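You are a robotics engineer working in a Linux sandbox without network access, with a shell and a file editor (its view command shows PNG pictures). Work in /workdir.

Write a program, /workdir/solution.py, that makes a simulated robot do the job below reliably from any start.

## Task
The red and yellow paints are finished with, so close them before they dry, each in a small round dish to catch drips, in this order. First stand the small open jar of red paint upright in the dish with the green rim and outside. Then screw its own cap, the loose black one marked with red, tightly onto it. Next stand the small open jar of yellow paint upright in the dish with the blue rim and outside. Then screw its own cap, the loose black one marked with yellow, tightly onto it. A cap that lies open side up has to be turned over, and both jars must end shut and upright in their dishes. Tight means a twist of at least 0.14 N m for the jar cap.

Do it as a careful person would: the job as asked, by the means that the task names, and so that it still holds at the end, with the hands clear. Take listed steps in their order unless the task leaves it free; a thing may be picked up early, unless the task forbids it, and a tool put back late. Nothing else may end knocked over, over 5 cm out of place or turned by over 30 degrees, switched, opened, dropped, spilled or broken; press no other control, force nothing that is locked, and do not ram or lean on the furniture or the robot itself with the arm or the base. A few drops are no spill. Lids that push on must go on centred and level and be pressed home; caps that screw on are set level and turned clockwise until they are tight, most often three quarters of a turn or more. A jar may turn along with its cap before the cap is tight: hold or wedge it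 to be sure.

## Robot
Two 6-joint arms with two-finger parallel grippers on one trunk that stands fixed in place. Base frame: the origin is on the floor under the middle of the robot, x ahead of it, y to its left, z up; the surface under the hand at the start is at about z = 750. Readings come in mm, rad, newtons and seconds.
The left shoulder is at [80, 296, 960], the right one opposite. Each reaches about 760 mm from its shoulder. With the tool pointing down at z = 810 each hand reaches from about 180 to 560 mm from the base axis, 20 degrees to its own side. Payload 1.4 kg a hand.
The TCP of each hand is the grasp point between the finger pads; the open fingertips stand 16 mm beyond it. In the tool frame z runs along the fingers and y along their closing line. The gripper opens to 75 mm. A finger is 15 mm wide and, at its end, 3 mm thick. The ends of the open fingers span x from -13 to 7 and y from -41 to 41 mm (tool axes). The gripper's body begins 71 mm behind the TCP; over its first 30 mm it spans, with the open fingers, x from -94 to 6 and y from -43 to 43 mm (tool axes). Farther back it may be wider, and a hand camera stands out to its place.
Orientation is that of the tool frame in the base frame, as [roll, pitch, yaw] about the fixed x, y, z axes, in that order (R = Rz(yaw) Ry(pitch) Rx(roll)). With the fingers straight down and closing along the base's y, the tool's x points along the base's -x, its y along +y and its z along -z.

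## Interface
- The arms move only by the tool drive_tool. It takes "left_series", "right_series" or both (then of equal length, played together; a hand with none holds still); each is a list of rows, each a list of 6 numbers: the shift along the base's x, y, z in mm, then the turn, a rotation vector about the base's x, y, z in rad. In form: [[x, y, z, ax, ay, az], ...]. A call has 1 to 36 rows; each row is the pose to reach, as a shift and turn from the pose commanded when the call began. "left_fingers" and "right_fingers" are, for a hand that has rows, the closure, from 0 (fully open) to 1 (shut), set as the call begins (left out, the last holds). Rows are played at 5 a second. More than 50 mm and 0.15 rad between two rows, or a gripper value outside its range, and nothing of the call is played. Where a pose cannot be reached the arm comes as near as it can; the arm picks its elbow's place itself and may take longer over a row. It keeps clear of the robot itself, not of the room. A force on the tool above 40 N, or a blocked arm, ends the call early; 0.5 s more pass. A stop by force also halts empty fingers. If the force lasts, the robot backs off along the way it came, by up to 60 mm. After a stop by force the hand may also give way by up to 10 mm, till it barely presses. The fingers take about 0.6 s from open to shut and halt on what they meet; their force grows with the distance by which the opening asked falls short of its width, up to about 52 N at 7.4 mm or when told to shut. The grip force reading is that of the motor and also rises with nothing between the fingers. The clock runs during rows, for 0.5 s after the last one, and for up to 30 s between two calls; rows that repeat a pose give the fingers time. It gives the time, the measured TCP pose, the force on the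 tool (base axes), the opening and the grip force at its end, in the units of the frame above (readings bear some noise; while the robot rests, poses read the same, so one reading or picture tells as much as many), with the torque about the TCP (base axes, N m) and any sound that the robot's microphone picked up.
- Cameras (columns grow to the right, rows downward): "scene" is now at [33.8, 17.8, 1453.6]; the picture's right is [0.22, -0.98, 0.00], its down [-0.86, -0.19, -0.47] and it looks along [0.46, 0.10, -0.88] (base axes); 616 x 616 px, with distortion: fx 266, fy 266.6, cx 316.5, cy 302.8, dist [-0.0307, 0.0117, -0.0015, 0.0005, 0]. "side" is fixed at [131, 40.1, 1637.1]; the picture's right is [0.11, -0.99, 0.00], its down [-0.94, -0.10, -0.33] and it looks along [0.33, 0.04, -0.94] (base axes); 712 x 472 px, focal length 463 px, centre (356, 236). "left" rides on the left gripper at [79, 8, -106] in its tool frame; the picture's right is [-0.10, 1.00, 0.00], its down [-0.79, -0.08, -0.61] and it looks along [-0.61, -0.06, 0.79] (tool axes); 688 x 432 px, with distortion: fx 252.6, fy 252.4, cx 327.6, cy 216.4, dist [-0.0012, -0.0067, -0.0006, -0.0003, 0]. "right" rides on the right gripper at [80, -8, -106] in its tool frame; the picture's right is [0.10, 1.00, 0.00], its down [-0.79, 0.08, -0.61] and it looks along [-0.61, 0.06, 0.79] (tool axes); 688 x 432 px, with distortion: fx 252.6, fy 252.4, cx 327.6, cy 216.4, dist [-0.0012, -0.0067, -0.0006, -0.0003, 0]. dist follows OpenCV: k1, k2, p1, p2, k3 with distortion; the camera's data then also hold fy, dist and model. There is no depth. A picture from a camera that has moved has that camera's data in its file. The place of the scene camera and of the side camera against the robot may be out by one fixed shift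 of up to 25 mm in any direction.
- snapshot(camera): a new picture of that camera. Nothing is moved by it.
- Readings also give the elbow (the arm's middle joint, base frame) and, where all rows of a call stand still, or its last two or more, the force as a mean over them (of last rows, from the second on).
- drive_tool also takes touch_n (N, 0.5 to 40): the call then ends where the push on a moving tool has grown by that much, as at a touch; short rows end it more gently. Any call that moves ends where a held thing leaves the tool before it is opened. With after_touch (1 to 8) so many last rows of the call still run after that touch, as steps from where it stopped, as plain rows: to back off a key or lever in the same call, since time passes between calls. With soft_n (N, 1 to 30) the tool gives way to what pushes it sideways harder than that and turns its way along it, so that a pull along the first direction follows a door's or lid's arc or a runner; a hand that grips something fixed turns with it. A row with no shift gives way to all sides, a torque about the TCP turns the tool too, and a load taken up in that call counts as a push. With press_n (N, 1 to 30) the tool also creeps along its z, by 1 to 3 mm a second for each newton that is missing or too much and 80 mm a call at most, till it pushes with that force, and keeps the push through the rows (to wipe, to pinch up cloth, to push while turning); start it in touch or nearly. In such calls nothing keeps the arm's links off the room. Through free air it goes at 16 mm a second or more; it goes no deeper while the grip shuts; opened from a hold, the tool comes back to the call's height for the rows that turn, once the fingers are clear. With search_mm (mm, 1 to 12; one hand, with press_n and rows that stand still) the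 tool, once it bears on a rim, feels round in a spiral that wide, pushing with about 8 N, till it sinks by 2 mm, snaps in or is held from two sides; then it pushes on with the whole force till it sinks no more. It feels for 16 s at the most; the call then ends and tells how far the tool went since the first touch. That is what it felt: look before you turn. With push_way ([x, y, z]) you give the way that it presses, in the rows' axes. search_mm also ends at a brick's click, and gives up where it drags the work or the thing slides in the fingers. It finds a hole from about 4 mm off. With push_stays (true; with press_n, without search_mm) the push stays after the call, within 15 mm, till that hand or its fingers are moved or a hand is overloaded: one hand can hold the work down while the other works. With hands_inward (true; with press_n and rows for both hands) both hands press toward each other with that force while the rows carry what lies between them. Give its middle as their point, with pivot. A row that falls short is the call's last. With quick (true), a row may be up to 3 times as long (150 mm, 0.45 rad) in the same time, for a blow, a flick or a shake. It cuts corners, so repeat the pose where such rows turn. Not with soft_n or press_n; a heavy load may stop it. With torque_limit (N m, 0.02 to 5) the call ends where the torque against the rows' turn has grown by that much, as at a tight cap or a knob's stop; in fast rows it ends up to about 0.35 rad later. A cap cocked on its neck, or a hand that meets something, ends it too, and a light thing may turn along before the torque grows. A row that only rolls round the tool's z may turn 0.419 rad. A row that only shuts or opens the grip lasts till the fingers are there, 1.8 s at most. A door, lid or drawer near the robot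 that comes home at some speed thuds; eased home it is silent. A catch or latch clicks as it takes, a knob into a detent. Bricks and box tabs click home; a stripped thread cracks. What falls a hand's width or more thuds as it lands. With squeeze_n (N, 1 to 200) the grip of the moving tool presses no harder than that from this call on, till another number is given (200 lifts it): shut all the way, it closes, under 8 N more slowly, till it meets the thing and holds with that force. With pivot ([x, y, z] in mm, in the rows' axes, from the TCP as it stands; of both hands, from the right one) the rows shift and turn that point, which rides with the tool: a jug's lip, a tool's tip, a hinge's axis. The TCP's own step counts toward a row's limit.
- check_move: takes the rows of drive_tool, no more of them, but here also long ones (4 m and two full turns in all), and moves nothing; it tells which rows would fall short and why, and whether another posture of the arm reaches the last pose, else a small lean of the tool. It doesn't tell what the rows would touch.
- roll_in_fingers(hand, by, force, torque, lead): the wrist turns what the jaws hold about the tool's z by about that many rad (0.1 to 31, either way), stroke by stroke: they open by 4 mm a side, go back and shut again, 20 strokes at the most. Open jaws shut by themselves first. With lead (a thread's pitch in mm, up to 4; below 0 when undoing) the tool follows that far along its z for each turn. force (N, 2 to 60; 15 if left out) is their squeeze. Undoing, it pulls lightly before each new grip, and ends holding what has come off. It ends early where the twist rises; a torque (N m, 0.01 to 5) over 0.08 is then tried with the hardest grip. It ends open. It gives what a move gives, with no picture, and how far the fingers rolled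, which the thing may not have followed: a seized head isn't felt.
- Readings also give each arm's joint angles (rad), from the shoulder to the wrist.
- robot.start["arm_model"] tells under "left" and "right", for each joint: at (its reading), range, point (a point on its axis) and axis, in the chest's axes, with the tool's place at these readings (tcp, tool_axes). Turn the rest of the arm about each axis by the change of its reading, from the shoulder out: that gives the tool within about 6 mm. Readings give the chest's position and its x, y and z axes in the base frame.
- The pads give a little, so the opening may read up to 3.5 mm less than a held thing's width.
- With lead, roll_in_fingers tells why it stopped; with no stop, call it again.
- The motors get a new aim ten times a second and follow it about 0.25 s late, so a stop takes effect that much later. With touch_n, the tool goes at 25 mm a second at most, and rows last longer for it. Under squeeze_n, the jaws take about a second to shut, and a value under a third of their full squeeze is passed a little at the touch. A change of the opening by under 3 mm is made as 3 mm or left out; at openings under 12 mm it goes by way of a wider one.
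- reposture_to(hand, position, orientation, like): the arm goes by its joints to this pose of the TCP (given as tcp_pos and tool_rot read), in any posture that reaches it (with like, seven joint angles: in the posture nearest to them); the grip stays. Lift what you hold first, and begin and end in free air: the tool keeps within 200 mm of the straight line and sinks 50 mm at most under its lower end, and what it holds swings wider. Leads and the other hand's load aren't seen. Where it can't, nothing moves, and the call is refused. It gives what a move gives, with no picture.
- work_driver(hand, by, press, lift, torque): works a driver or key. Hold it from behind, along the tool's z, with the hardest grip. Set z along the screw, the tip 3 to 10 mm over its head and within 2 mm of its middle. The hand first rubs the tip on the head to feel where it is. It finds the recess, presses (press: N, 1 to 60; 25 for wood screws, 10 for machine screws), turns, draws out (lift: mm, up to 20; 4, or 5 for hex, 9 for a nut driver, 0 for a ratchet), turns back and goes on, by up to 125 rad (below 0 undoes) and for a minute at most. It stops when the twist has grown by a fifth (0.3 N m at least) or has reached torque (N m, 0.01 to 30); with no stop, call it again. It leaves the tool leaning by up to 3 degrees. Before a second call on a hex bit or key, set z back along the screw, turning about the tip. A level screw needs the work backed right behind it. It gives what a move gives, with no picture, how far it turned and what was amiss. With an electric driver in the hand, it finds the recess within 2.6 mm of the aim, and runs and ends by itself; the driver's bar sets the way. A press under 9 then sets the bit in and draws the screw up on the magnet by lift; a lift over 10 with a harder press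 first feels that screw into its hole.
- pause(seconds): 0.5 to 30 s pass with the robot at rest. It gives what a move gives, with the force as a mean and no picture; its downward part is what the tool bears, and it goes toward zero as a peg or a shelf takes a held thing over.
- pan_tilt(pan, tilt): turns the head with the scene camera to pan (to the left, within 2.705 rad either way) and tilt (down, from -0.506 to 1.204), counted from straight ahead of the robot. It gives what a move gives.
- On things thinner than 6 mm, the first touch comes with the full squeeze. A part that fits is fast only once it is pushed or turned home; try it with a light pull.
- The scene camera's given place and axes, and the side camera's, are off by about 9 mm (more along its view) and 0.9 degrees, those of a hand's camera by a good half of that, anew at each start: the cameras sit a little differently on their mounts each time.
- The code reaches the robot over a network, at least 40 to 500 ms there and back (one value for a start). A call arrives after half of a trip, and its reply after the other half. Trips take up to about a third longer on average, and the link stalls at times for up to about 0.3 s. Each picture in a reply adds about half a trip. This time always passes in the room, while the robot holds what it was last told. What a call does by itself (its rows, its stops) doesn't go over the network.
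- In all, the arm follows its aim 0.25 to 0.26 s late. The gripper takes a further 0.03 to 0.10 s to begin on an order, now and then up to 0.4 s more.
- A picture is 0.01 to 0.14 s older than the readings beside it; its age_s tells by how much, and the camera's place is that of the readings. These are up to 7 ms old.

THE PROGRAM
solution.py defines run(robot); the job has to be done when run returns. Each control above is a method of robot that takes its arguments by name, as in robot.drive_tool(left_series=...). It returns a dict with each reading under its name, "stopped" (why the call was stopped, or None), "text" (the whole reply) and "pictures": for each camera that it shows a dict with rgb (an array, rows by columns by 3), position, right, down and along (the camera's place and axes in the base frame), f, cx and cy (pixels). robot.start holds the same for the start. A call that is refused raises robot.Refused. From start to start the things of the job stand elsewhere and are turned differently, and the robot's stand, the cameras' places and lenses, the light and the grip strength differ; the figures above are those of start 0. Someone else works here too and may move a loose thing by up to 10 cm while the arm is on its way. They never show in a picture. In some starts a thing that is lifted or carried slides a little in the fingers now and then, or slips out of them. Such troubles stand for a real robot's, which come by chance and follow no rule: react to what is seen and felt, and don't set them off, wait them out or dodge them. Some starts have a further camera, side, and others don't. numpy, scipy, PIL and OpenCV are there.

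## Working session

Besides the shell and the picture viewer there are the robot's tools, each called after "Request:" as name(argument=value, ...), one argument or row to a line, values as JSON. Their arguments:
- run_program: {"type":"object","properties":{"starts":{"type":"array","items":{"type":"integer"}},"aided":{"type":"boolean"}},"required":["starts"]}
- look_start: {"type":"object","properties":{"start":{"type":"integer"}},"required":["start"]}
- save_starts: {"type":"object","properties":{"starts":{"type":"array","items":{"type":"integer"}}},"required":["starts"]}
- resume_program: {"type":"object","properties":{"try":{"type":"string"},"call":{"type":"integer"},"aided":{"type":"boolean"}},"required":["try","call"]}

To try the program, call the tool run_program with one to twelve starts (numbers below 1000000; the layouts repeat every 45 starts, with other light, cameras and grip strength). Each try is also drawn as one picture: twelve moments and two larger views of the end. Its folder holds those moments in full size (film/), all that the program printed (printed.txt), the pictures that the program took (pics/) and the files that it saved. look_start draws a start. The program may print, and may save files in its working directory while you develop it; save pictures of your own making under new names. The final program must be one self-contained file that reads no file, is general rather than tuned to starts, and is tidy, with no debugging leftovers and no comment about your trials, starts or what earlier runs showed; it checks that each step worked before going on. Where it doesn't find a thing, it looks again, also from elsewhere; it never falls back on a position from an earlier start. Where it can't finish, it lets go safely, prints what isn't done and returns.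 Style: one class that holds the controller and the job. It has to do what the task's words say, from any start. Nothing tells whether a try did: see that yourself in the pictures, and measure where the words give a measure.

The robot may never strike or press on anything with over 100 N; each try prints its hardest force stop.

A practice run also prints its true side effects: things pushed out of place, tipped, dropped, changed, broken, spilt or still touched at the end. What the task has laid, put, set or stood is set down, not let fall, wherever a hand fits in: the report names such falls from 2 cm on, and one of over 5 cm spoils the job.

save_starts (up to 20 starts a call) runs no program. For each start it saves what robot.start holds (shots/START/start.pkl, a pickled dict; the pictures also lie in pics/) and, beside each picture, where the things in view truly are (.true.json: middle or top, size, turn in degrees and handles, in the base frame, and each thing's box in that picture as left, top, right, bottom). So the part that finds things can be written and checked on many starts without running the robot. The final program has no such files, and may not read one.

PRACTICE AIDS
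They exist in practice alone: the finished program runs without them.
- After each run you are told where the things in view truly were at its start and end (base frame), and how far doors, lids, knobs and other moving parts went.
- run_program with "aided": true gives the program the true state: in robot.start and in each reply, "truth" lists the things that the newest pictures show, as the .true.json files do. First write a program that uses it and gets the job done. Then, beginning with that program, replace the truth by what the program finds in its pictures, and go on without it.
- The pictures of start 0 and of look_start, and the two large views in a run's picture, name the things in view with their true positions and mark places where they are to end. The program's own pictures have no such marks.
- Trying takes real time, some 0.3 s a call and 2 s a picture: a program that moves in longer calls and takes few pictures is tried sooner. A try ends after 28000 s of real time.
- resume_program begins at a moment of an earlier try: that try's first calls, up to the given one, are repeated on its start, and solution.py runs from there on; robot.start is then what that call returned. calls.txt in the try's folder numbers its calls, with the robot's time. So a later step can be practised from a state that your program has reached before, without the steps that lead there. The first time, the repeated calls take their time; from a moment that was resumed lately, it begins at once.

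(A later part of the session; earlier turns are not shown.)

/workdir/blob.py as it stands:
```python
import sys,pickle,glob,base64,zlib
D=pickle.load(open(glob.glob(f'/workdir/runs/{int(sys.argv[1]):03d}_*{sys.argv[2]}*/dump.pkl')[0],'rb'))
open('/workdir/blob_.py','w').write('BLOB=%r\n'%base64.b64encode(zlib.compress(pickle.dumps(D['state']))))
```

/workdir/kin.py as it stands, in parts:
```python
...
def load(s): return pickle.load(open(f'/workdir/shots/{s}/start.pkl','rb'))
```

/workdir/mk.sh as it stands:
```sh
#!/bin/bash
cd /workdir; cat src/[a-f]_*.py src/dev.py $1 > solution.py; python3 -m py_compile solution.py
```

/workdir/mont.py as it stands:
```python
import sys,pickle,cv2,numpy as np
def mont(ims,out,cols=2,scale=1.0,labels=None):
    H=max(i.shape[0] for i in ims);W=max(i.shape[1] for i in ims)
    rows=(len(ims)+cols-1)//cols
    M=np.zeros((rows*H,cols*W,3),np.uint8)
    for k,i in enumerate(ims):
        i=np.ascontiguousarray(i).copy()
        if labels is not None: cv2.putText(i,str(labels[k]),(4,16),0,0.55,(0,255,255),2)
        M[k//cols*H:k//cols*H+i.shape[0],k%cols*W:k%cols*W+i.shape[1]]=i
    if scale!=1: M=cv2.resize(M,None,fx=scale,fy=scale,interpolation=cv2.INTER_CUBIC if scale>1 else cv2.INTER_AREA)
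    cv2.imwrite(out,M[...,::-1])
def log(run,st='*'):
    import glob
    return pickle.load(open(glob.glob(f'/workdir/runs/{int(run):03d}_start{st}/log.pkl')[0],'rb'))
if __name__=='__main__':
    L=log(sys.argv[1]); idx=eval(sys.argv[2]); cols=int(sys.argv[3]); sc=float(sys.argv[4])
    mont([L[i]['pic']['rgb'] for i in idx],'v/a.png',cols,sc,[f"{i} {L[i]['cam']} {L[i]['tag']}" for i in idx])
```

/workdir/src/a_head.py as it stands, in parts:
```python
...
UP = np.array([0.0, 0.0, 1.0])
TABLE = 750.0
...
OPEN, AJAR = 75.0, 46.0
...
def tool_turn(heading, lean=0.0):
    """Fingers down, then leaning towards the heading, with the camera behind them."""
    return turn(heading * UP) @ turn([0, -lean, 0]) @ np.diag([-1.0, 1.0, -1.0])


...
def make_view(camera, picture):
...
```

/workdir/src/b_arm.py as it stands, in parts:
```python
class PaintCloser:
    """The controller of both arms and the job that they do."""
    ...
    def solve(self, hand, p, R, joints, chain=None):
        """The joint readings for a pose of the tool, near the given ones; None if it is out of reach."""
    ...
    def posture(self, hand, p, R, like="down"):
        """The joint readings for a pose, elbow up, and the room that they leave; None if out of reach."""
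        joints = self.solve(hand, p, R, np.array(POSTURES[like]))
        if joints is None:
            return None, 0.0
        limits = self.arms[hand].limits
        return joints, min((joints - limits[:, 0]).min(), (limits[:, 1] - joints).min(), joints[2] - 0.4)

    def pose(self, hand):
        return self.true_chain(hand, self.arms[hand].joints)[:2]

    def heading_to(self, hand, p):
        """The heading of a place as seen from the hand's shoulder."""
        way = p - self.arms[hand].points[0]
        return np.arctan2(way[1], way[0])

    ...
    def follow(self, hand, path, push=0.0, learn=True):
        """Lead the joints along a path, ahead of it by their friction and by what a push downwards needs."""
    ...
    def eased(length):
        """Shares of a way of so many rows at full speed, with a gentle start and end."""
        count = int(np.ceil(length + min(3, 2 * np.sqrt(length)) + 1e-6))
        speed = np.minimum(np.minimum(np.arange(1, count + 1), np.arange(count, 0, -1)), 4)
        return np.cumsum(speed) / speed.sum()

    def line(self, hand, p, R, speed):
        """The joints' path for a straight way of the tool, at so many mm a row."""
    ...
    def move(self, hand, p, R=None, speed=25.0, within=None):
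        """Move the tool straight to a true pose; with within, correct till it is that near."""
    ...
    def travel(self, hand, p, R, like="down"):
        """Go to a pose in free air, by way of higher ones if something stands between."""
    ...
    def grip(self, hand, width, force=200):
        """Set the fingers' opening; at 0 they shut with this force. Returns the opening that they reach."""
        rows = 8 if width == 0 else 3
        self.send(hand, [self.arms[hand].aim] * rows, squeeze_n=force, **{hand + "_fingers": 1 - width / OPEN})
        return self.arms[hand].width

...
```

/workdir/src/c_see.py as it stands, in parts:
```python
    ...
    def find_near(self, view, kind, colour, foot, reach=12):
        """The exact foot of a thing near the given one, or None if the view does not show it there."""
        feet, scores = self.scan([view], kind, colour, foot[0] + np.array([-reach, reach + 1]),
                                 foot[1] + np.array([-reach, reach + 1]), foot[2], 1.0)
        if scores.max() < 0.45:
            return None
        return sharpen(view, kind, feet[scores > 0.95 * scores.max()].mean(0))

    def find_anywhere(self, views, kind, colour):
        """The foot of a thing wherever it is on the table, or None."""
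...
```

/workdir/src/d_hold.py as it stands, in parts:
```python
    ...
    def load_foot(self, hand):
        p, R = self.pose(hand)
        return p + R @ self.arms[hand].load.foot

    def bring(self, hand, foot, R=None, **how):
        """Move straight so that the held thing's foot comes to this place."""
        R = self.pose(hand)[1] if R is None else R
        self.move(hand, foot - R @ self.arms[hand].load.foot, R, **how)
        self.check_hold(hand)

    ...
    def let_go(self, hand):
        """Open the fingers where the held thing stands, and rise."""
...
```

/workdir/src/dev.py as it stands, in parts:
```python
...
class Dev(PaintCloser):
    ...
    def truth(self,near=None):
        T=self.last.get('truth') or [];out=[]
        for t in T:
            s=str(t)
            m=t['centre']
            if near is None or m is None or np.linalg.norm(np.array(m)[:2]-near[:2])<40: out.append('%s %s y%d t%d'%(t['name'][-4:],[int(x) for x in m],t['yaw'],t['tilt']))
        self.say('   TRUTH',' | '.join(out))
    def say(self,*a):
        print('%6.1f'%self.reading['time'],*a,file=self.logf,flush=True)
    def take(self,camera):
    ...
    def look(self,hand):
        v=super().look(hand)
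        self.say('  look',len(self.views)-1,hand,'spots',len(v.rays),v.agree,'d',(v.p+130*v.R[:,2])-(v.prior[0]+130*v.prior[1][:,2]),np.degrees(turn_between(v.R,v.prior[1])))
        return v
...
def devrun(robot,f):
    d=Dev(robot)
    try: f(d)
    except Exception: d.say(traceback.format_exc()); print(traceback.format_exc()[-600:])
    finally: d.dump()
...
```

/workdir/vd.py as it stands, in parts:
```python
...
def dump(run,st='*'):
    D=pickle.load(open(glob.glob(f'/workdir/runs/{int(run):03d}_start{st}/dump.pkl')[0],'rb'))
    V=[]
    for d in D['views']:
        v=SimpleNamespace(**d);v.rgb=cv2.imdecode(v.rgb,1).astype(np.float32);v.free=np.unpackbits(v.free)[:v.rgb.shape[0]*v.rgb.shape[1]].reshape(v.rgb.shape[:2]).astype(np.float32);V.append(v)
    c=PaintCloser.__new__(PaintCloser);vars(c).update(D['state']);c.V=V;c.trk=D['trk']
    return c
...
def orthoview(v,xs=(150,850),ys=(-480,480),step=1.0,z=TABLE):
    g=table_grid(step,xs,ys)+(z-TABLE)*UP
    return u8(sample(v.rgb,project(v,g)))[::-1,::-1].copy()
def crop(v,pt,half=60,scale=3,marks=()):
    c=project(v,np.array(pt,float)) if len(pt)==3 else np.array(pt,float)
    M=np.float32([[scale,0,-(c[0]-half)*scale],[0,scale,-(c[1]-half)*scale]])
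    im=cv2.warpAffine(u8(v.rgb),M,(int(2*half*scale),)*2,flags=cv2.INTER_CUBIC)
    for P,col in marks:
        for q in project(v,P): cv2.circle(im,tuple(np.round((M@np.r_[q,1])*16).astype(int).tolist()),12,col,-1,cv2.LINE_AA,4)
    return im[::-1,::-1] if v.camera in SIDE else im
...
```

View /workdir/v/a.png

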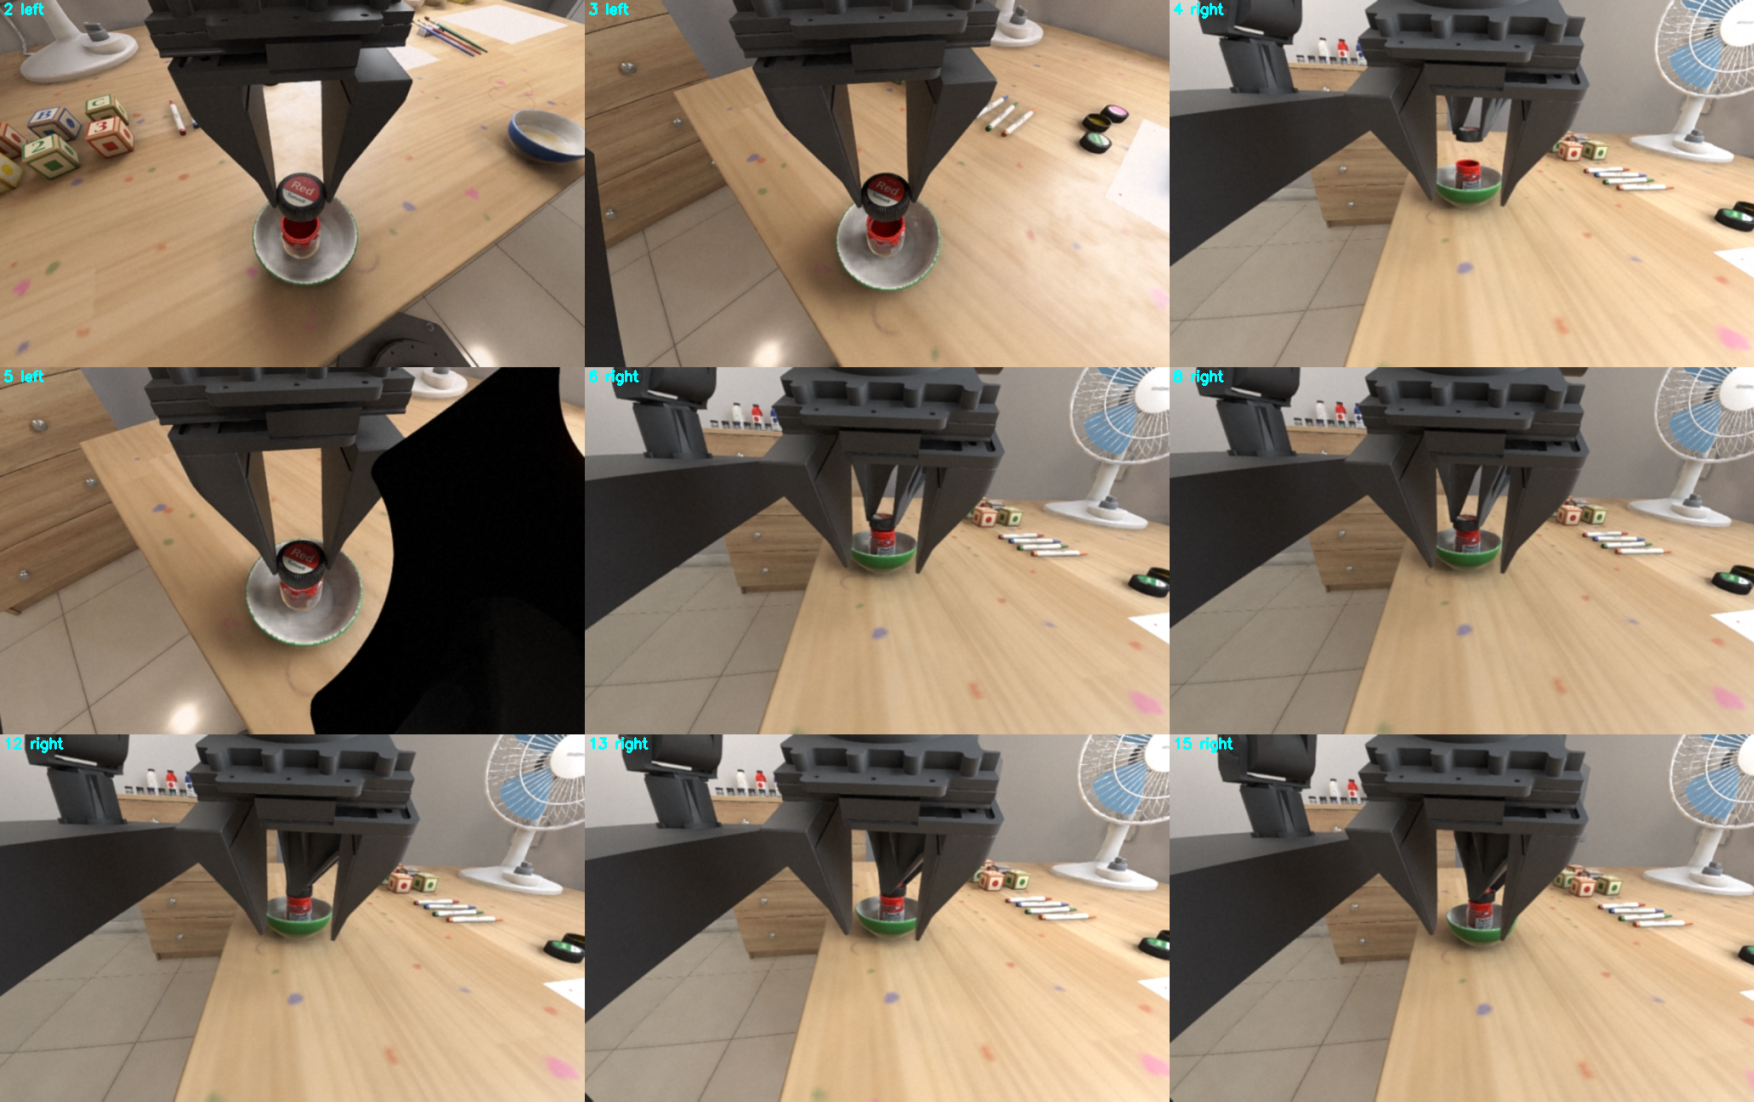

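```bash
cd /workdir; ./py vd.py 11 0 "(21,22,25,26)" 2 1.2
```

```text
(no output)
```

View /workdir/v/a.png

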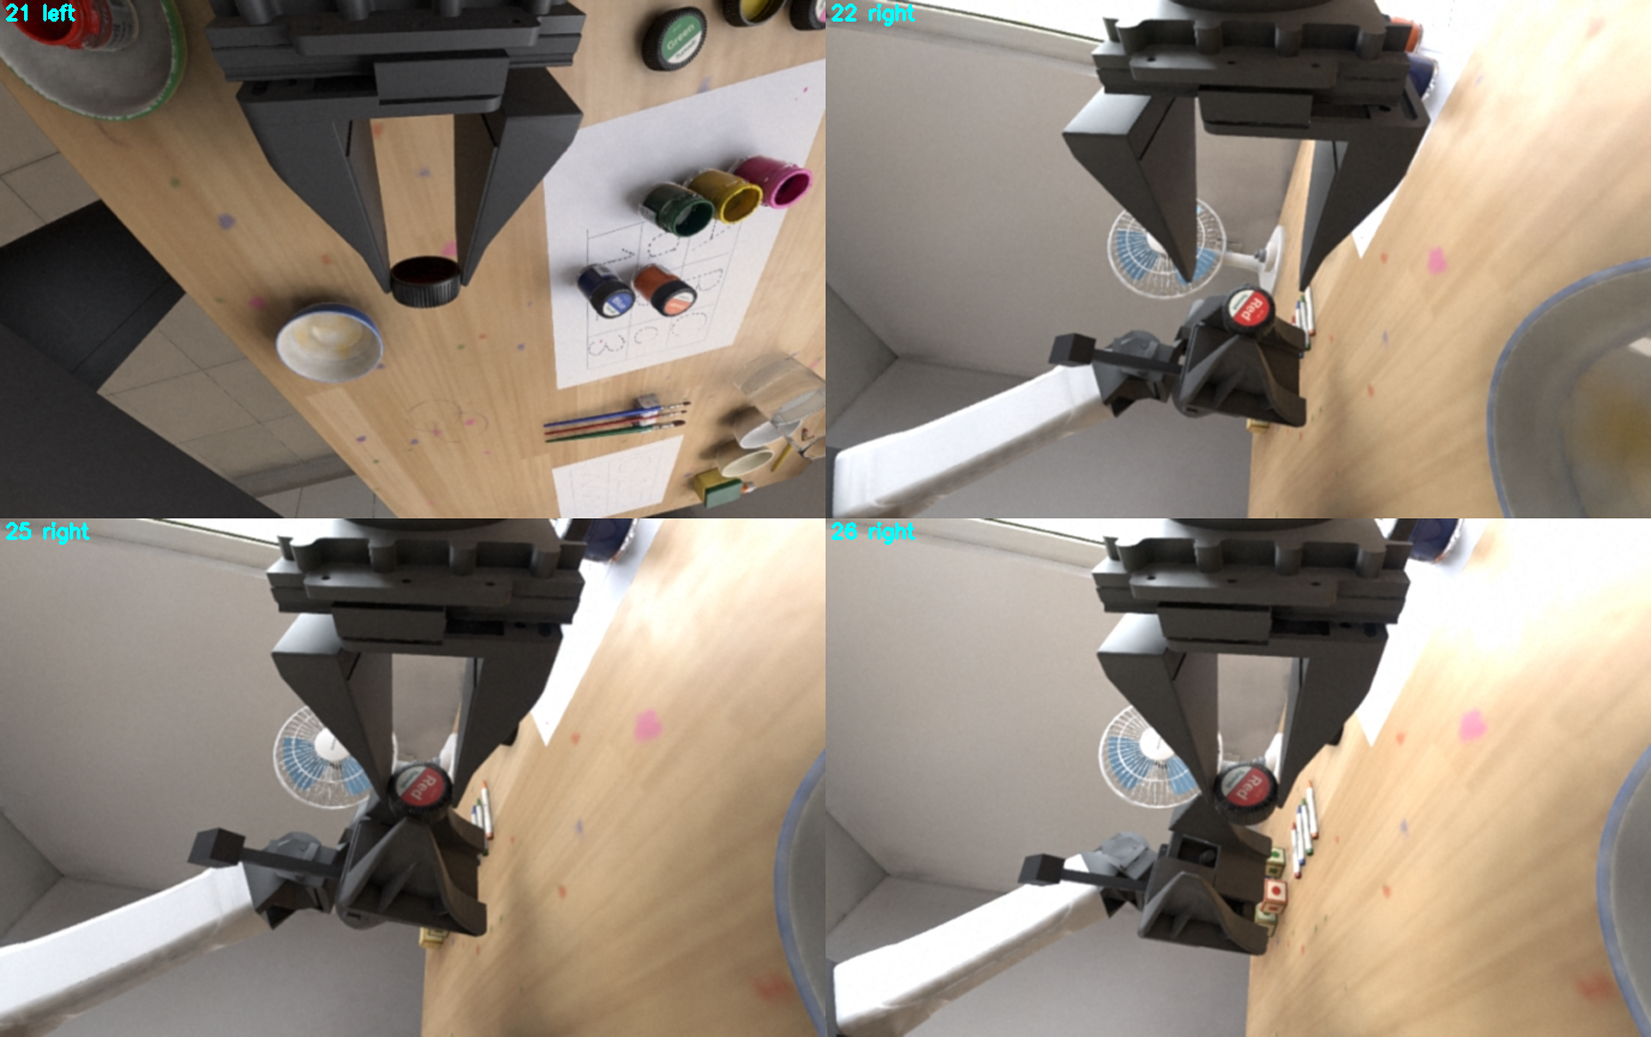

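```bash
cd /workdir; cat > feas.py <<'E'
from vd import *
import json
np.set_printoptions(precision=2,suppress=True,linewidth=200)
class R0: pass
rb=R0();rb.start=load(0);c=PaintCloser(rb)
print(c.arms['left'].limits.T)
def ypose(foot,h,th,d=7,zc=20):
    R=tool_turn(h,th);return foot+zc*UP-d*np.array([np.cos(h),np.sin(h),0])-R@np.array([-8,0,16.]),R
def xpose(foot,h,lam):
    R=tool_turn(h,-lam);return foot+30*UP-R@np.array([3,0,16.]),R
if __name__=='__main__':
  for (x,y) in[(260,50),(260,190),(360,120),(455,50),(455,190),(520,100),(360,-20)]:
    foot=np.array([x,y,758.])
    for X,Y in(('left','right'),('right','left')):
        out=[]
        for h in range(-90,91,15):
            sy=c.posture(Y,*ypose(foot,np.radians(h),np.radians(55)))[1]
            sx=min(c.posture(X,*xpose(foot,np.radians(h+a),np.radians(25)))[1] for a in(-15,15))
            out.append('%2d/%2d'%(100*sx,100*sy))
        print(x,y,X[0],' '.join(out))
E
./py feas.py; python3 - <<'E'
import json,glob
for s in range(20):
    T=json.load(open(glob.glob(f'/workdir/shots/{s}/pics/*scene.true.json')[0]))
    T=T if isinstance(T,list) else T.get('things',T)
    print(s,[(t['name'][:14],[int(v) for v in (t.get('middle') or t.get('centre') or t.get('top'))[:2]]) for t in T if 'dish' in t['name'] or 'bowl' in t['name']])
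E
```

```text
[[-2.58 -1.54  0.03 -1.54  0.03 -2.06]
 [ 3.02  2.06  3.05  1.54  3.11  2.06]]
260 50 l 24/ 0 19/ 0 19/ 0 19/ 0 19/ 0 23/34 30/59 40/72 53/55 50/45 19/41  0/44  0/55
260 50 r  0/33  0/17  0/ 8 23/ 8 41/15 20/30  0/52  0/44  0/ 4  0/ 0  0/ 0  0/ 0  0/ 0
260 190 l 59/ 0 53/ 0 49/ 0 47/ 0 48/ 0 47/ 0 48/58 52/68 58/87 66/106 57/95 41/95 23/105
260 190 r  0/26  0/19  0/ 0  0/ 0  0/ 0  0/ 0  0/ 0  0/15  0/33  0/ 0  0/ 0  0/ 0  0/ 0
360 120 l 25/ 0 14/ 0  7/ 0  5/ 0  7/ 0  5/58  8/66 15/84 26/100 40/92 56/91 27/98  0/89
360 120 r  0/59  0/51  0/33  0/22  0/19  0/23  0/35  0/54  0/58  0/23  0/ 0  0/ 0  0/ 0
455 50 l  0/ 0  0/ 0  0/ 0  0/ 0  0/57  0/65  0/81  0/104  0/96  0/93 13/101 14/93  0/73
455 50 r  0/62  0/78  0/80  0/71  0/68  0/73  0/85  0/72  0/60  0/36  0/ 0  0/ 0  0/ 0
455 190 l 15/ 0  0/ 0  0/ 0  0/ 0  0/ 0  0/ 0  0/43  0/83  0/103  0/109 17/109 39/100 21/78
455 190 r  0/37  0/60  0/73  0/57  0/47  0/44  0/47  0/58  0/72  0/59  0/34  0/ 0  0/ 0
520 100 l  0/ 0  0/ 0  0/ 0  0/ 0  0/ 0  0/46  0/84  0/107  0/115  0/115  0/113  0/94  0/71
520 100 r  0/58  0/69  0/87  0/91  0/85  0/85  0/93  0/85  0/67  0/58  0/18  0/ 0  0/ 0
360 -20 l  0/ 0  0/ 0  0/ 0  0/ 0  0/41  0/61  0/73  0/56  0/47 29/44 17/48  0/60  0/70
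360 -20 r  0/76  0/68 26/58 35/56 13/60  0/71  0/71  0/59  0/34  0/ 0  0/ 0  0/ 0  0/ 0Traceback (most recent call last):
  File "<stdin>", line 3, in <module>
IndexError: list index out of range
```

```bash
cd /workdir; ls shots | tr '\n' ' '; ls shots/0 shots/0/pics 2>/dev/null; find shots -name "*.true.json" | head -5; python3 - <<'E'
import json,glob
f=sorted(glob.glob('/workdir/shots/0/**/*.true.json',recursive=True))
print(f); print(open(f[0]).read()[:700])
E
```

```text
0 1 10 11 12 13 14 15 16 17 18 19 2 3 4 5 6 7 8 9 shots/0:
pics
start.pkl

shots/0/pics:
000_left.json
000_left.png
000_right.json
000_right.png
000_scene.json
000_scene.png
000_side.json
000_side.png
[]Traceback (most recent call last):
  File "<stdin>", line 3, in <module>
IndexError: list index out of range
```

```bash
cd /workdir; find . -name "*true*" | head; ls pics | head; python3 - <<'E'
import pickle
s=pickle.load(open('/workdir/shots/1/start.pkl','rb'));print(s.keys())
E
cat shots/1/pics/000_scene.json | head -c 600
```

```text
dict_keys(['stopped', 'text', 'time', 'left_tcp_pos', 'left_tool_rot', 'left_contact_force', 'left_ft_torque', 'left_width', 'left_gripper_force', 'left_joint angles', 'left_elbow', 'right_tcp_pos', 'right_tool_rot', 'right_contact_force', 'right_ft_torque', 'right_width', 'right_gripper_force', 'right_joint angles', 'right_elbow', 'chest position', 'chest axes', 'head pan, tilt', 'pictures', 'arm_model'])
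{"position": [37.8, -9.3, 1455.8], "right": [-0.1098, -0.994, 0.0], "down": [-0.8667, 0.0957, -0.4896], "along": [0.4866, -0.0538, -0.8719], "f": 283.0, "cx": 316.5, "cy": 302.8, "fy": 283.7, "dist": [-0.0307, 0.0117, -0.0015, 0.0005, 0], "model": "radial", "age_s": 0.022}
```

Request:
save_starts(
  starts=[1,2],
)

```text
shots/1: start.pkl, 
shots/2: start.pkl, 
```

```bash
cd /workdir; find shots/1 shots/2 -type f | head -30
```

```text
shots/1/start.pkl
shots/1/pics/000_scene.png
shots/1/pics/000_left.json
shots/1/pics/000_left.png
shots/1/pics/000_scene.json
shots/1/pics/000_right.png
shots/1/pics/000_side.json
shots/1/pics/000_right.json
shots/1/pics/000_side.png
shots/2/start.pkl
shots/2/pics/000_scene.png
shots/2/pics/000_left.json
shots/2/pics/000_left.png
shots/2/pics/000_scene.json
shots/2/pics/000_right.png
shots/2/pics/000_side.json
shots/2/pics/000_right.json
shots/2/pics/000_side.png
```

```bash
cd /workdir; cat > feas2.py <<'E'
from feas import *
P=[]
for s in range(20):
    st=load(s);v=make_view('scene',st['pictures']['scene'])
    P.append([c.find_anywhere([v],'dish',k) for k in('green','blue')])
    print(s,[None if p is None else p[:2].round() for p in P[-1]],end='; ')
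print()
for (x,y) in[(420,50),(455,50),(470,110),(455,190),(500,50),(540,100)]:
    foot=np.array([x,y,758.])
    for lam in(10,15,20,25):
        out=[]
        for h in range(-30,106,15):
            sy=c.posture('right',*ypose(foot,np.radians(h),np.radians(55)))[1]
            sx=min(c.posture('left',*xpose(foot,np.radians(h+a),np.radians(lam)))[1] for a in(-12,12))
            out.append('%2d/%3d'%(100*sx,100*sy))
        print(x,y,lam,' '.join(out))
E
./py feas2.py
```

```text
[[-2.58 -1.54  0.03 -1.54  0.03 -2.06]
 [ 3.02  2.06  3.05  1.54  3.11  2.06]]
0 [None, None]; 1 [array([643.,   0.]), None]; 2 [None, None]; 3 [None, None]; 4 [None, None]; 5 [None, None]; 6 [None, None]; 7 [array([619., -16.]), None]; 8 [None, None]; 9 [None, None]; 10 [None, None]; 11 [None, None]; 12 [None, None]; 13 [None, None]; 14 [array([554.,  75.]), None]; 15 [array([565.,  42.]), None]; 16 [None, None]; 17 [None, array([ 498., -190.])]; 18 [None, None]; 19 [None, None]; 
420 50 10  0/ 49  0/ 62  7/ 77 18/ 98 29/ 87 41/ 84 37/ 88  9/ 96  0/ 75  0/ 61
420 50 15  0/ 49  0/ 62  0/ 77  0/ 98 15/ 87 33/ 84 40/ 88 12/ 96  0/ 75  0/ 61
420 50 20  0/ 49  0/ 62  0/ 77  0/ 98  0/ 87 23/ 84 43/ 88 14/ 96  0/ 75  0/ 61
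420 50 25  0/ 49  0/ 62  0/ 77  0/ 98  0/ 87 13/ 84 39/ 88 17/ 96  0/ 75  0/ 61
455 50 10  0/ 57  0/ 65  0/ 81  0/104  0/ 96 23/ 93 39/101 12/ 93  0/ 73  0/ 60
455 50 15  0/ 57  0/ 65  0/ 81  0/104  0/ 96 10/ 93 34/101 15/ 93  0/ 73  0/ 60
455 50 20  0/ 57  0/ 65  0/ 81  0/104  0/ 96  0/ 93 28/101 18/ 93  0/ 73  0/ 60
455 50 25  0/ 57  0/ 65  0/ 81  0/104  0/ 96  0/ 93 20/101 20/ 93  0/ 73  0/ 60
470 110 10  0/  0  0/ 62  0/ 78  0/100 11/113 26/107 39/113 27/100  0/ 78  0/ 62
470 110 15  0/  0  0/ 62  0/ 78  0/100  0/113 12/107 32/113 30/100  0/ 78  0/ 62
470 110 20  0/  0  0/ 62  0/ 78  0/100  0/113  0/107 24/113 33/100  0/ 78  0/ 62
470 110 25  0/  0  0/ 62  0/ 78  0/100  0/113  0/107 14/113 36/100  5/ 78  0/ 62
455 190 10 23/  0 24/  0 23/ 43 25/ 83 31/103 39/109 48/109 46/100 18/ 78  0/ 30
455 190 15  0/  0  4/  0  0/ 43  7/ 83 16/103 27/109 40/109 49/100 21/ 78  0/ 30
455 190 20  0/  0  0/  0  0/ 43  0/ 83  0/103 14/109 31/109 49/100 25/ 78  0/ 30
455 190 25  0/  0  0/  0  0/ 43  0/ 83  0/103  0/109 21/109 43/100 27/ 78  0/ 30
500 50 10  0/ 41  0/ 68  0/ 86  0/110  0/104  0/103  0/114 16/ 89  0/ 70  0/ 52
500 50 15  0/ 41  0/ 68  0/ 86  0/110  0/104  0/103  0/114 19/ 89  0/ 70  0/ 52
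500 50 20  0/ 41  0/ 68  0/ 86  0/110  0/104  0/103  0/114 21/ 89  0/ 70  0/ 52
500 50 25  0/ 41  0/ 68  0/ 86  0/110  0/104  0/103  0/114 23/ 89  0/ 70  0/ 52
540 100 10  0/  0  0/ 32  0/ 80  0/102  0/110  0/111  0/107  0/ 88  0/ 52  0/  0
540 100 15  0/  0  0/ 32  0/ 80  0/102  0/110  0/111  0/107  0/ 88  0/ 52  0/  0
540 100 20  0/  0  0/ 32  0/ 80  0/102  0/110  0/111  0/107  0/ 88  5/ 52  0/  0
540 100 25  0/  0  0/ 32  0/ 80  0/102  0/110  0/111  0/107  0/ 88  6/ 52  0/  0
```

```bash
cd /workdir; cat > lay.py <<'E'
from vd import *
from kin import load
ims=[]
for s in range(20):
    st=load(s);k='side' if 'side' in st['pictures'] else 'scene'
    v=make_view(k,st['pictures'][k])
    im=orthoview(v,(180,720),(-380,380),2.0,TABLE+20)
    for x in range(200,701,100): cv2.line(im,(0,(720-x)//2),(8,(720-x)//2),(0,0,0))
    for y in range(-300,301,100): cv2.line(im,((380-y)//2,262),((380-y)//2,270),(0,0,0))
    ims.append(im)
mont(ims,'/workdir/v/a.png',5,1.0,[str(s) for s in range(20)])
E
./py lay.py
```

```text
(no output)
```

View /workdir/v/a.png

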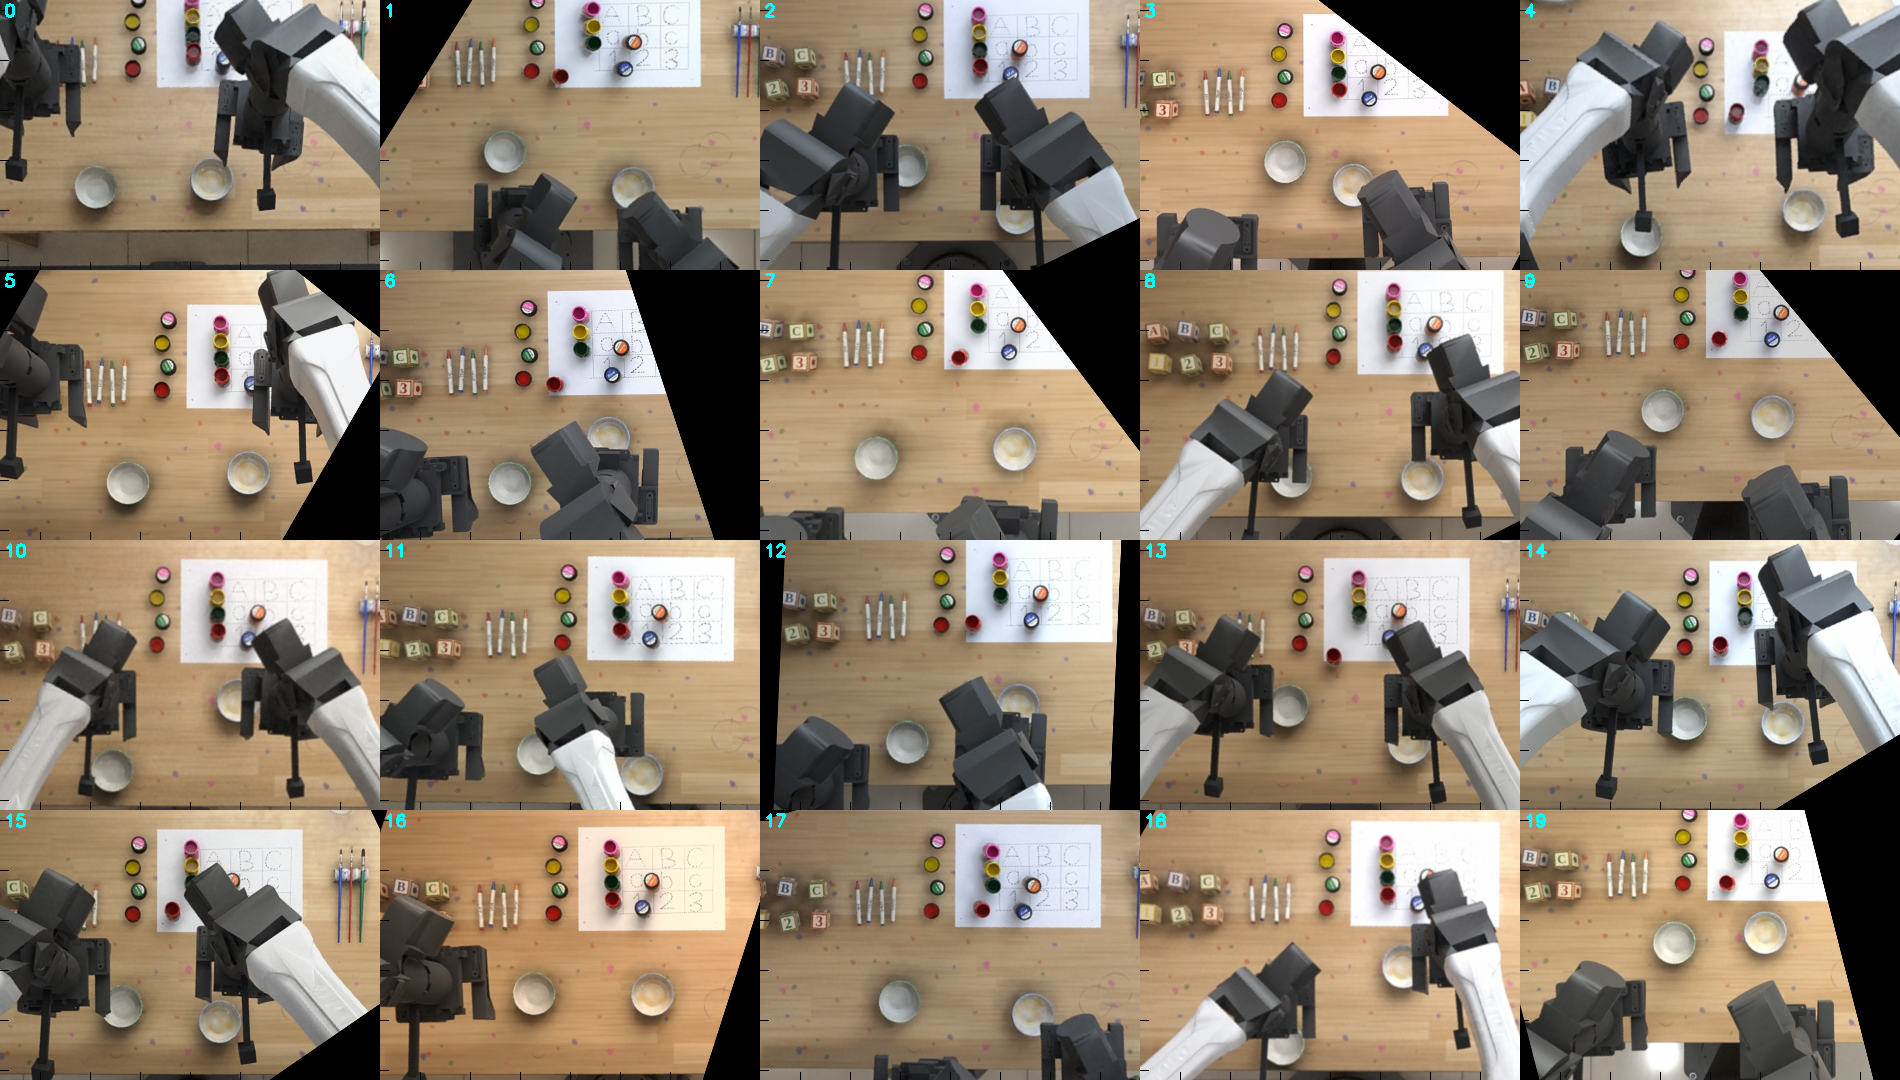

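```bash
cd /workdir; sed -i 's/^STIFFNESS = .*/STIFFNESS = np.array([70.0, 75.0, 75.0, 14.0, 10.0, 5.0])     # N m a rad/' src/a_head.py
python3 blob.py 13 start0; tail -3 runs/013_start0/calls.txt | cut -c1-150
cat > t6.py <<'E'
def ypose(foot,h,th,d=7,zc=21):
    R=tool_turn(h,th);return foot+zc*UP-d*np.array([np.cos(h),np.sin(h),0])-R@np.array([-8,0,16.]),R
def xpose(foot,h,lam):
    R=tool_turn(h,-lam);return foot+30*UP-R@np.array([3,0,16.]),R
def run(robot):
    def f(d):
        cap,jar=('cap','red'),('jar','red');h='left';A=d.arms[h];Y='right'
        foot=d.things[jar];rad=d.heading_to(h,foot)
        def tr(): d.take(h);d.truth(foot)
        def arc(c,a,b,speed=25,**k):
            q=A.joints;path=[]
            for s in d.eased(abs(b-a)*300/speed):
                R=tool_turn(rad+a+s*(b-a));q=d.solve(h,c-R@A.load.foot,R,q);path.append(q)
            d.follow(h,path,**k)
        c=d.load_foot(h)
        d.follow(h,[A.joints]*2,learn=False);d.grip(h,AJAR)
        arc(c,-1.5,0);arc(c,0,0.8);d.move(h,c-tool_turn(rad+.8)@A.load.foot,tool_turn(rad+.8),within=1)
        d.say('light cap',d.grip(h,0,5));d.grip(h,0);tr()
        c=d.load_foot(h)
        arc(c,0.8,-1.4,push=6,learn=False);tr()
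        c=d.load_foot(h)
        d.follow(h,[A.joints]*2,learn=False);d.let_go(h)
        H=np.radians(45);lam=np.radians(25);th=np.radians(55)
        foot=np.r_[c[:2],758.]
        p,R=xpose(foot,H+0.26,lam)
        d.travel(h,p+40*UP,R)
        v=d.look(h);e=d.find_near(v,'cap','red',foot+27*UP);d.say('cap seen',e,foot);d.truth(foot)
        e=d.find_near(v,'dish','green',foot-8*UP,20);d.say('dish seen',e)
        foot=np.r_[d.find_near(v,'cap','red',foot+27*UP)[:2],758.]
        p,R=xpose(foot,H+0.26,lam);d.move(h,p+15*UP,R,speed=10,within=1.5);d.look(h);d.move(h,p,R,speed=8,within=1)
        d.grip(h,0);tr()
        p,R=d.pose(h);A.load=SimpleNamespace(name=jar,foot=(foot-p)@R,axis=UP@R,lean=0,width=A.width)
        way=np.array([np.cos(H),np.sin(H),0])
        for s in(6,9,12,15):
            d.bring(h,np.r_[e[:2],758.]+s*way,R,speed=5);d.say('drag',s,d.load_foot(h));tr()
        foot=d.load_foot(h)*[1,1,0]+758*UP
        p,R=ypose(foot,H,th)
        d.grip(Y,38)
        d.travel(Y,p-50*R[:,2]+40*UP,R);d.look(Y)
        d.move(Y,p-40*R[:,2],R,speed=12,within=1.5);d.look(Y);tr()
        d.move(Y,p-15*R[:,2],R,speed=8,within=1.5);d.look(Y);tr()
        d.move(Y,p,R,speed=6,within=1.0);d.take(Y);tr();d.say('Y at',d.pose(Y)[0]-p,d.reading[Y+'_contact_force'])
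        d.say('pinch',d.grip(Y,0,15));d.take(Y);tr();d.take('scene')
    devrun(robot,f)
E
./mk.sh "blob_.py t6.py"
```

```text
131 267.9 s snapshot
132 270.8 s drive_tool
133 270.9 s snapshot
```

Request:
resume_program(
  try="013_start0",
  call=133,
  aided=true,
)

```text
start 0: the program ran to its end; ended at 349 s after 47 calls; force stops 0; side effects: jar red/cap is still touched; picture: runs/016_start0/film.png
truly, at the start (base frame, mm): 
truly, at the end (base frame, mm): paint jar middle [333.0, 192.0, 776.0], turned -65.0 degrees; mixing dish middle [325.0, 182.0, 765.0], turned 93.0 degrees; paint jar middle [653.0, -14.0, 768.0], turned -90.0 degrees; mixing dish middle [295.0, -136.0, 765.0], turned 180.0 degrees; jar cap middle [333.0, 192.0, 792.0], turned 3.0 degrees; crayon middle [580.0, 207.0, 754.0], turned 2.0 degrees; crayon middle [580.0, 255.0, 754.0], turned 3.0 degrees; number block middle [549.0, 330.0, 767.0], turned -93.0 degrees; crayon middle [586.0, 183.0, 754.0], turned -2.0 degrees; crayon middle [586.0, 231.0, 754.0], turned -4.0 degrees; number block middle [545.0, 392.0, 767.0], turned -78.0 degrees; jar cap middle [613.0, 94.0, 756.0], turned 30.0 degrees; letter block middle [610.0, 336.0, 767.0], turned -86.0 degrees; number block middle [549.0, 454.0, 767.0], turned -95.0 degrees; jar cap middle [660.0, 106.0, 756.0], turned -40.0 degrees; letter block middle [614.0, 398.0, 767.0], turned -99.0 degrees
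tion.py", line 547, in grip
    self.send(hand, [self.arms[hand].aim] * rows, squeeze_n=force, **{hand + "_fingers": 1 - width / OPEN})
    ~~~~~~~~~^^^^^^^^^^^^^^^^^^^^^^^^^^^^^^^^^^^^^^^^^^^^^^^^^^^^^^^^^^^^^^^^^^^^^^^^^^^^^^^^^^^^^^^^^^^^^^
  File "solution.py", line 1057, in send
    try: super().send(hand,aims,**o)
         ~~~~~~~~~~~~^^^^^^^^^^^^^^^
  File "solution.py", line 460, in send
    raise Setback(f"the {hand} arm {self.reading['stopped']}")
<run_path>.Setback: the right arm stopped in row 1 (right hand): the held thing left the tool; the commanded pose is now the measured one
```

```bash
cd /workdir; cut -c1-230 runs/016_start0/dev.txt | grep -v "^ *File\|^  *[~a-z]" | head -70; cat > cr.py <<'E'
from vd import *
c=dump(sys.argv[1],sys.argv[2]);idx=list(eval(sys.argv[3]));pt=np.array(eval(sys.argv[4]),float);half=int(sys.argv[5]);cols=int(sys.argv[6])
sc=(1800//cols)/(2*half) if len(sys.argv)<8 else float(sys.argv[7])
mont([crop(c.V[i],pt,half,sc) for i in idx],'/workdir/v/a.png',cols,1,[f"{i} {c.V[i].camera}" for i in idx])
E
./py cr.py 16 0 "range(-9,0)" "[333,192,785]" 110 3 2.4
```

```text
 273.6 grip ['left', 46.0] -> 45.9 cpu 0.0
 287.5 grip ['left'] -> 31.3 cpu 0.0
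 287.5 light cap 31.3
 289.7 grip ['left'] -> 30.7 cpu 0.0
 289.7    TRUTH  jar [318, 184, 776] y-56 t0 | dish [322, 179, 765] y91 t0 |  cap [318, 184, 793] y128 t0
 296.7    TRUTH  jar [316, 182, 776] y-68 t1 | dish [322, 179, 765] y91 t0 |  cap [316, 183, 792] y3 t1
 300.6 grip ['left', 46.0] -> 45.6 cpu 0.0
 303.0 let_go ['left'] -> None cpu 0.0
 310.3   look 2 left spots 11 10 d [ 1.62  0.24 -0.27] [ 0.03 -0.32 -0.22]
 310.3 cap seen [325.31 179.16 785.  ] [323.74 179.65 758.  ]
 310.3    TRUTH  jar [316, 182, 776] y-68 t0 | dish [322, 179, 765] y91 t0 |  cap [316, 182, 792] y2 t0
 310.3 dish seen [329.64 175.46 750.  ]
 312.8   look 3 left spots 5 5 d [ 0.5  -0.15  0.07] [-0.02 -0.09  0.05]
 317.3 grip ['left'] -> 31.0 cpu 0.0
 317.3    TRUTH  jar [317, 182, 776] y-68 t0 | dish [322, 179, 765] y91 t0 |  cap [317, 182, 792] y2 t0
 319.3 drag 6 [333.92 179.11 757.75]
 319.3    TRUTH  jar [325, 182, 776] y-68 t0 | dish [322, 179, 765] y91 t0 |  cap [325, 182, 792] y2 t0
 320.9 drag 9 [335.6  181.34 758.03]
 320.9    TRUTH  jar [326, 184, 776] y-68 t0 | dish [322, 179, 765] y91 t0 |  cap [326, 184, 792] y2 t0
 322.5 drag 12 [338.89 184.12 758.51]
 322.5    TRUTH  jar [329, 187, 776] y-68 t0 | dish [322, 179, 765] y91 t0 |  cap [329, 187, 792] y2 t0
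 324.1 drag 15 [339.4  185.8  757.96]
 324.1    TRUTH  jar [330, 189, 776] y-68 t0 | dish [322, 179, 765] y91 t0 |  cap [330, 189, 792] y2 t0
 325.9 grip ['right'] -> 37.8 cpu 0.0
 332.6   look 9 right spots 13 10 d [ 1.14 -2.05 -2.99] [-0.75 -0.1   0.07]
 336.4   look 10 right spots 4 2 d [0. 0. 0.] [0. 0. 0.]
 336.4    TRUTH  jar [331, 189, 776] y-68 t0 | dish [322, 179, 765] y91 t0 |  cap [331, 189, 792] y2 t0
 342.8   look 12 right spots 2 1 d [0. 0. 0.] [0. 0. 0.]
 342.8    TRUTH  jar [331, 189, 776] y-68 t0 | dish [322, 179, 765] y91 t0 |  cap [331, 189, 792] y2 t0
 345.4    TRUTH  jar [331, 189, 776] y-68 t0 | dish [322, 179, 765] y91 t0 |  cap [331, 189, 792] y2 t0
 345.4 Y at [ 0.35 -0.3   1.76] [-3.8, -3.1, 2.4]
 348.9   TEXT ['stopped in row 1 (right hand): the held thing left the tool; the commanded pose is now the measured one']
 348.9 Traceback (most recent call last):
<run_path>.Setback: the right arm stopped in row 1 (right hand): the held thing left the tool; the commanded pose is now the measured one
```

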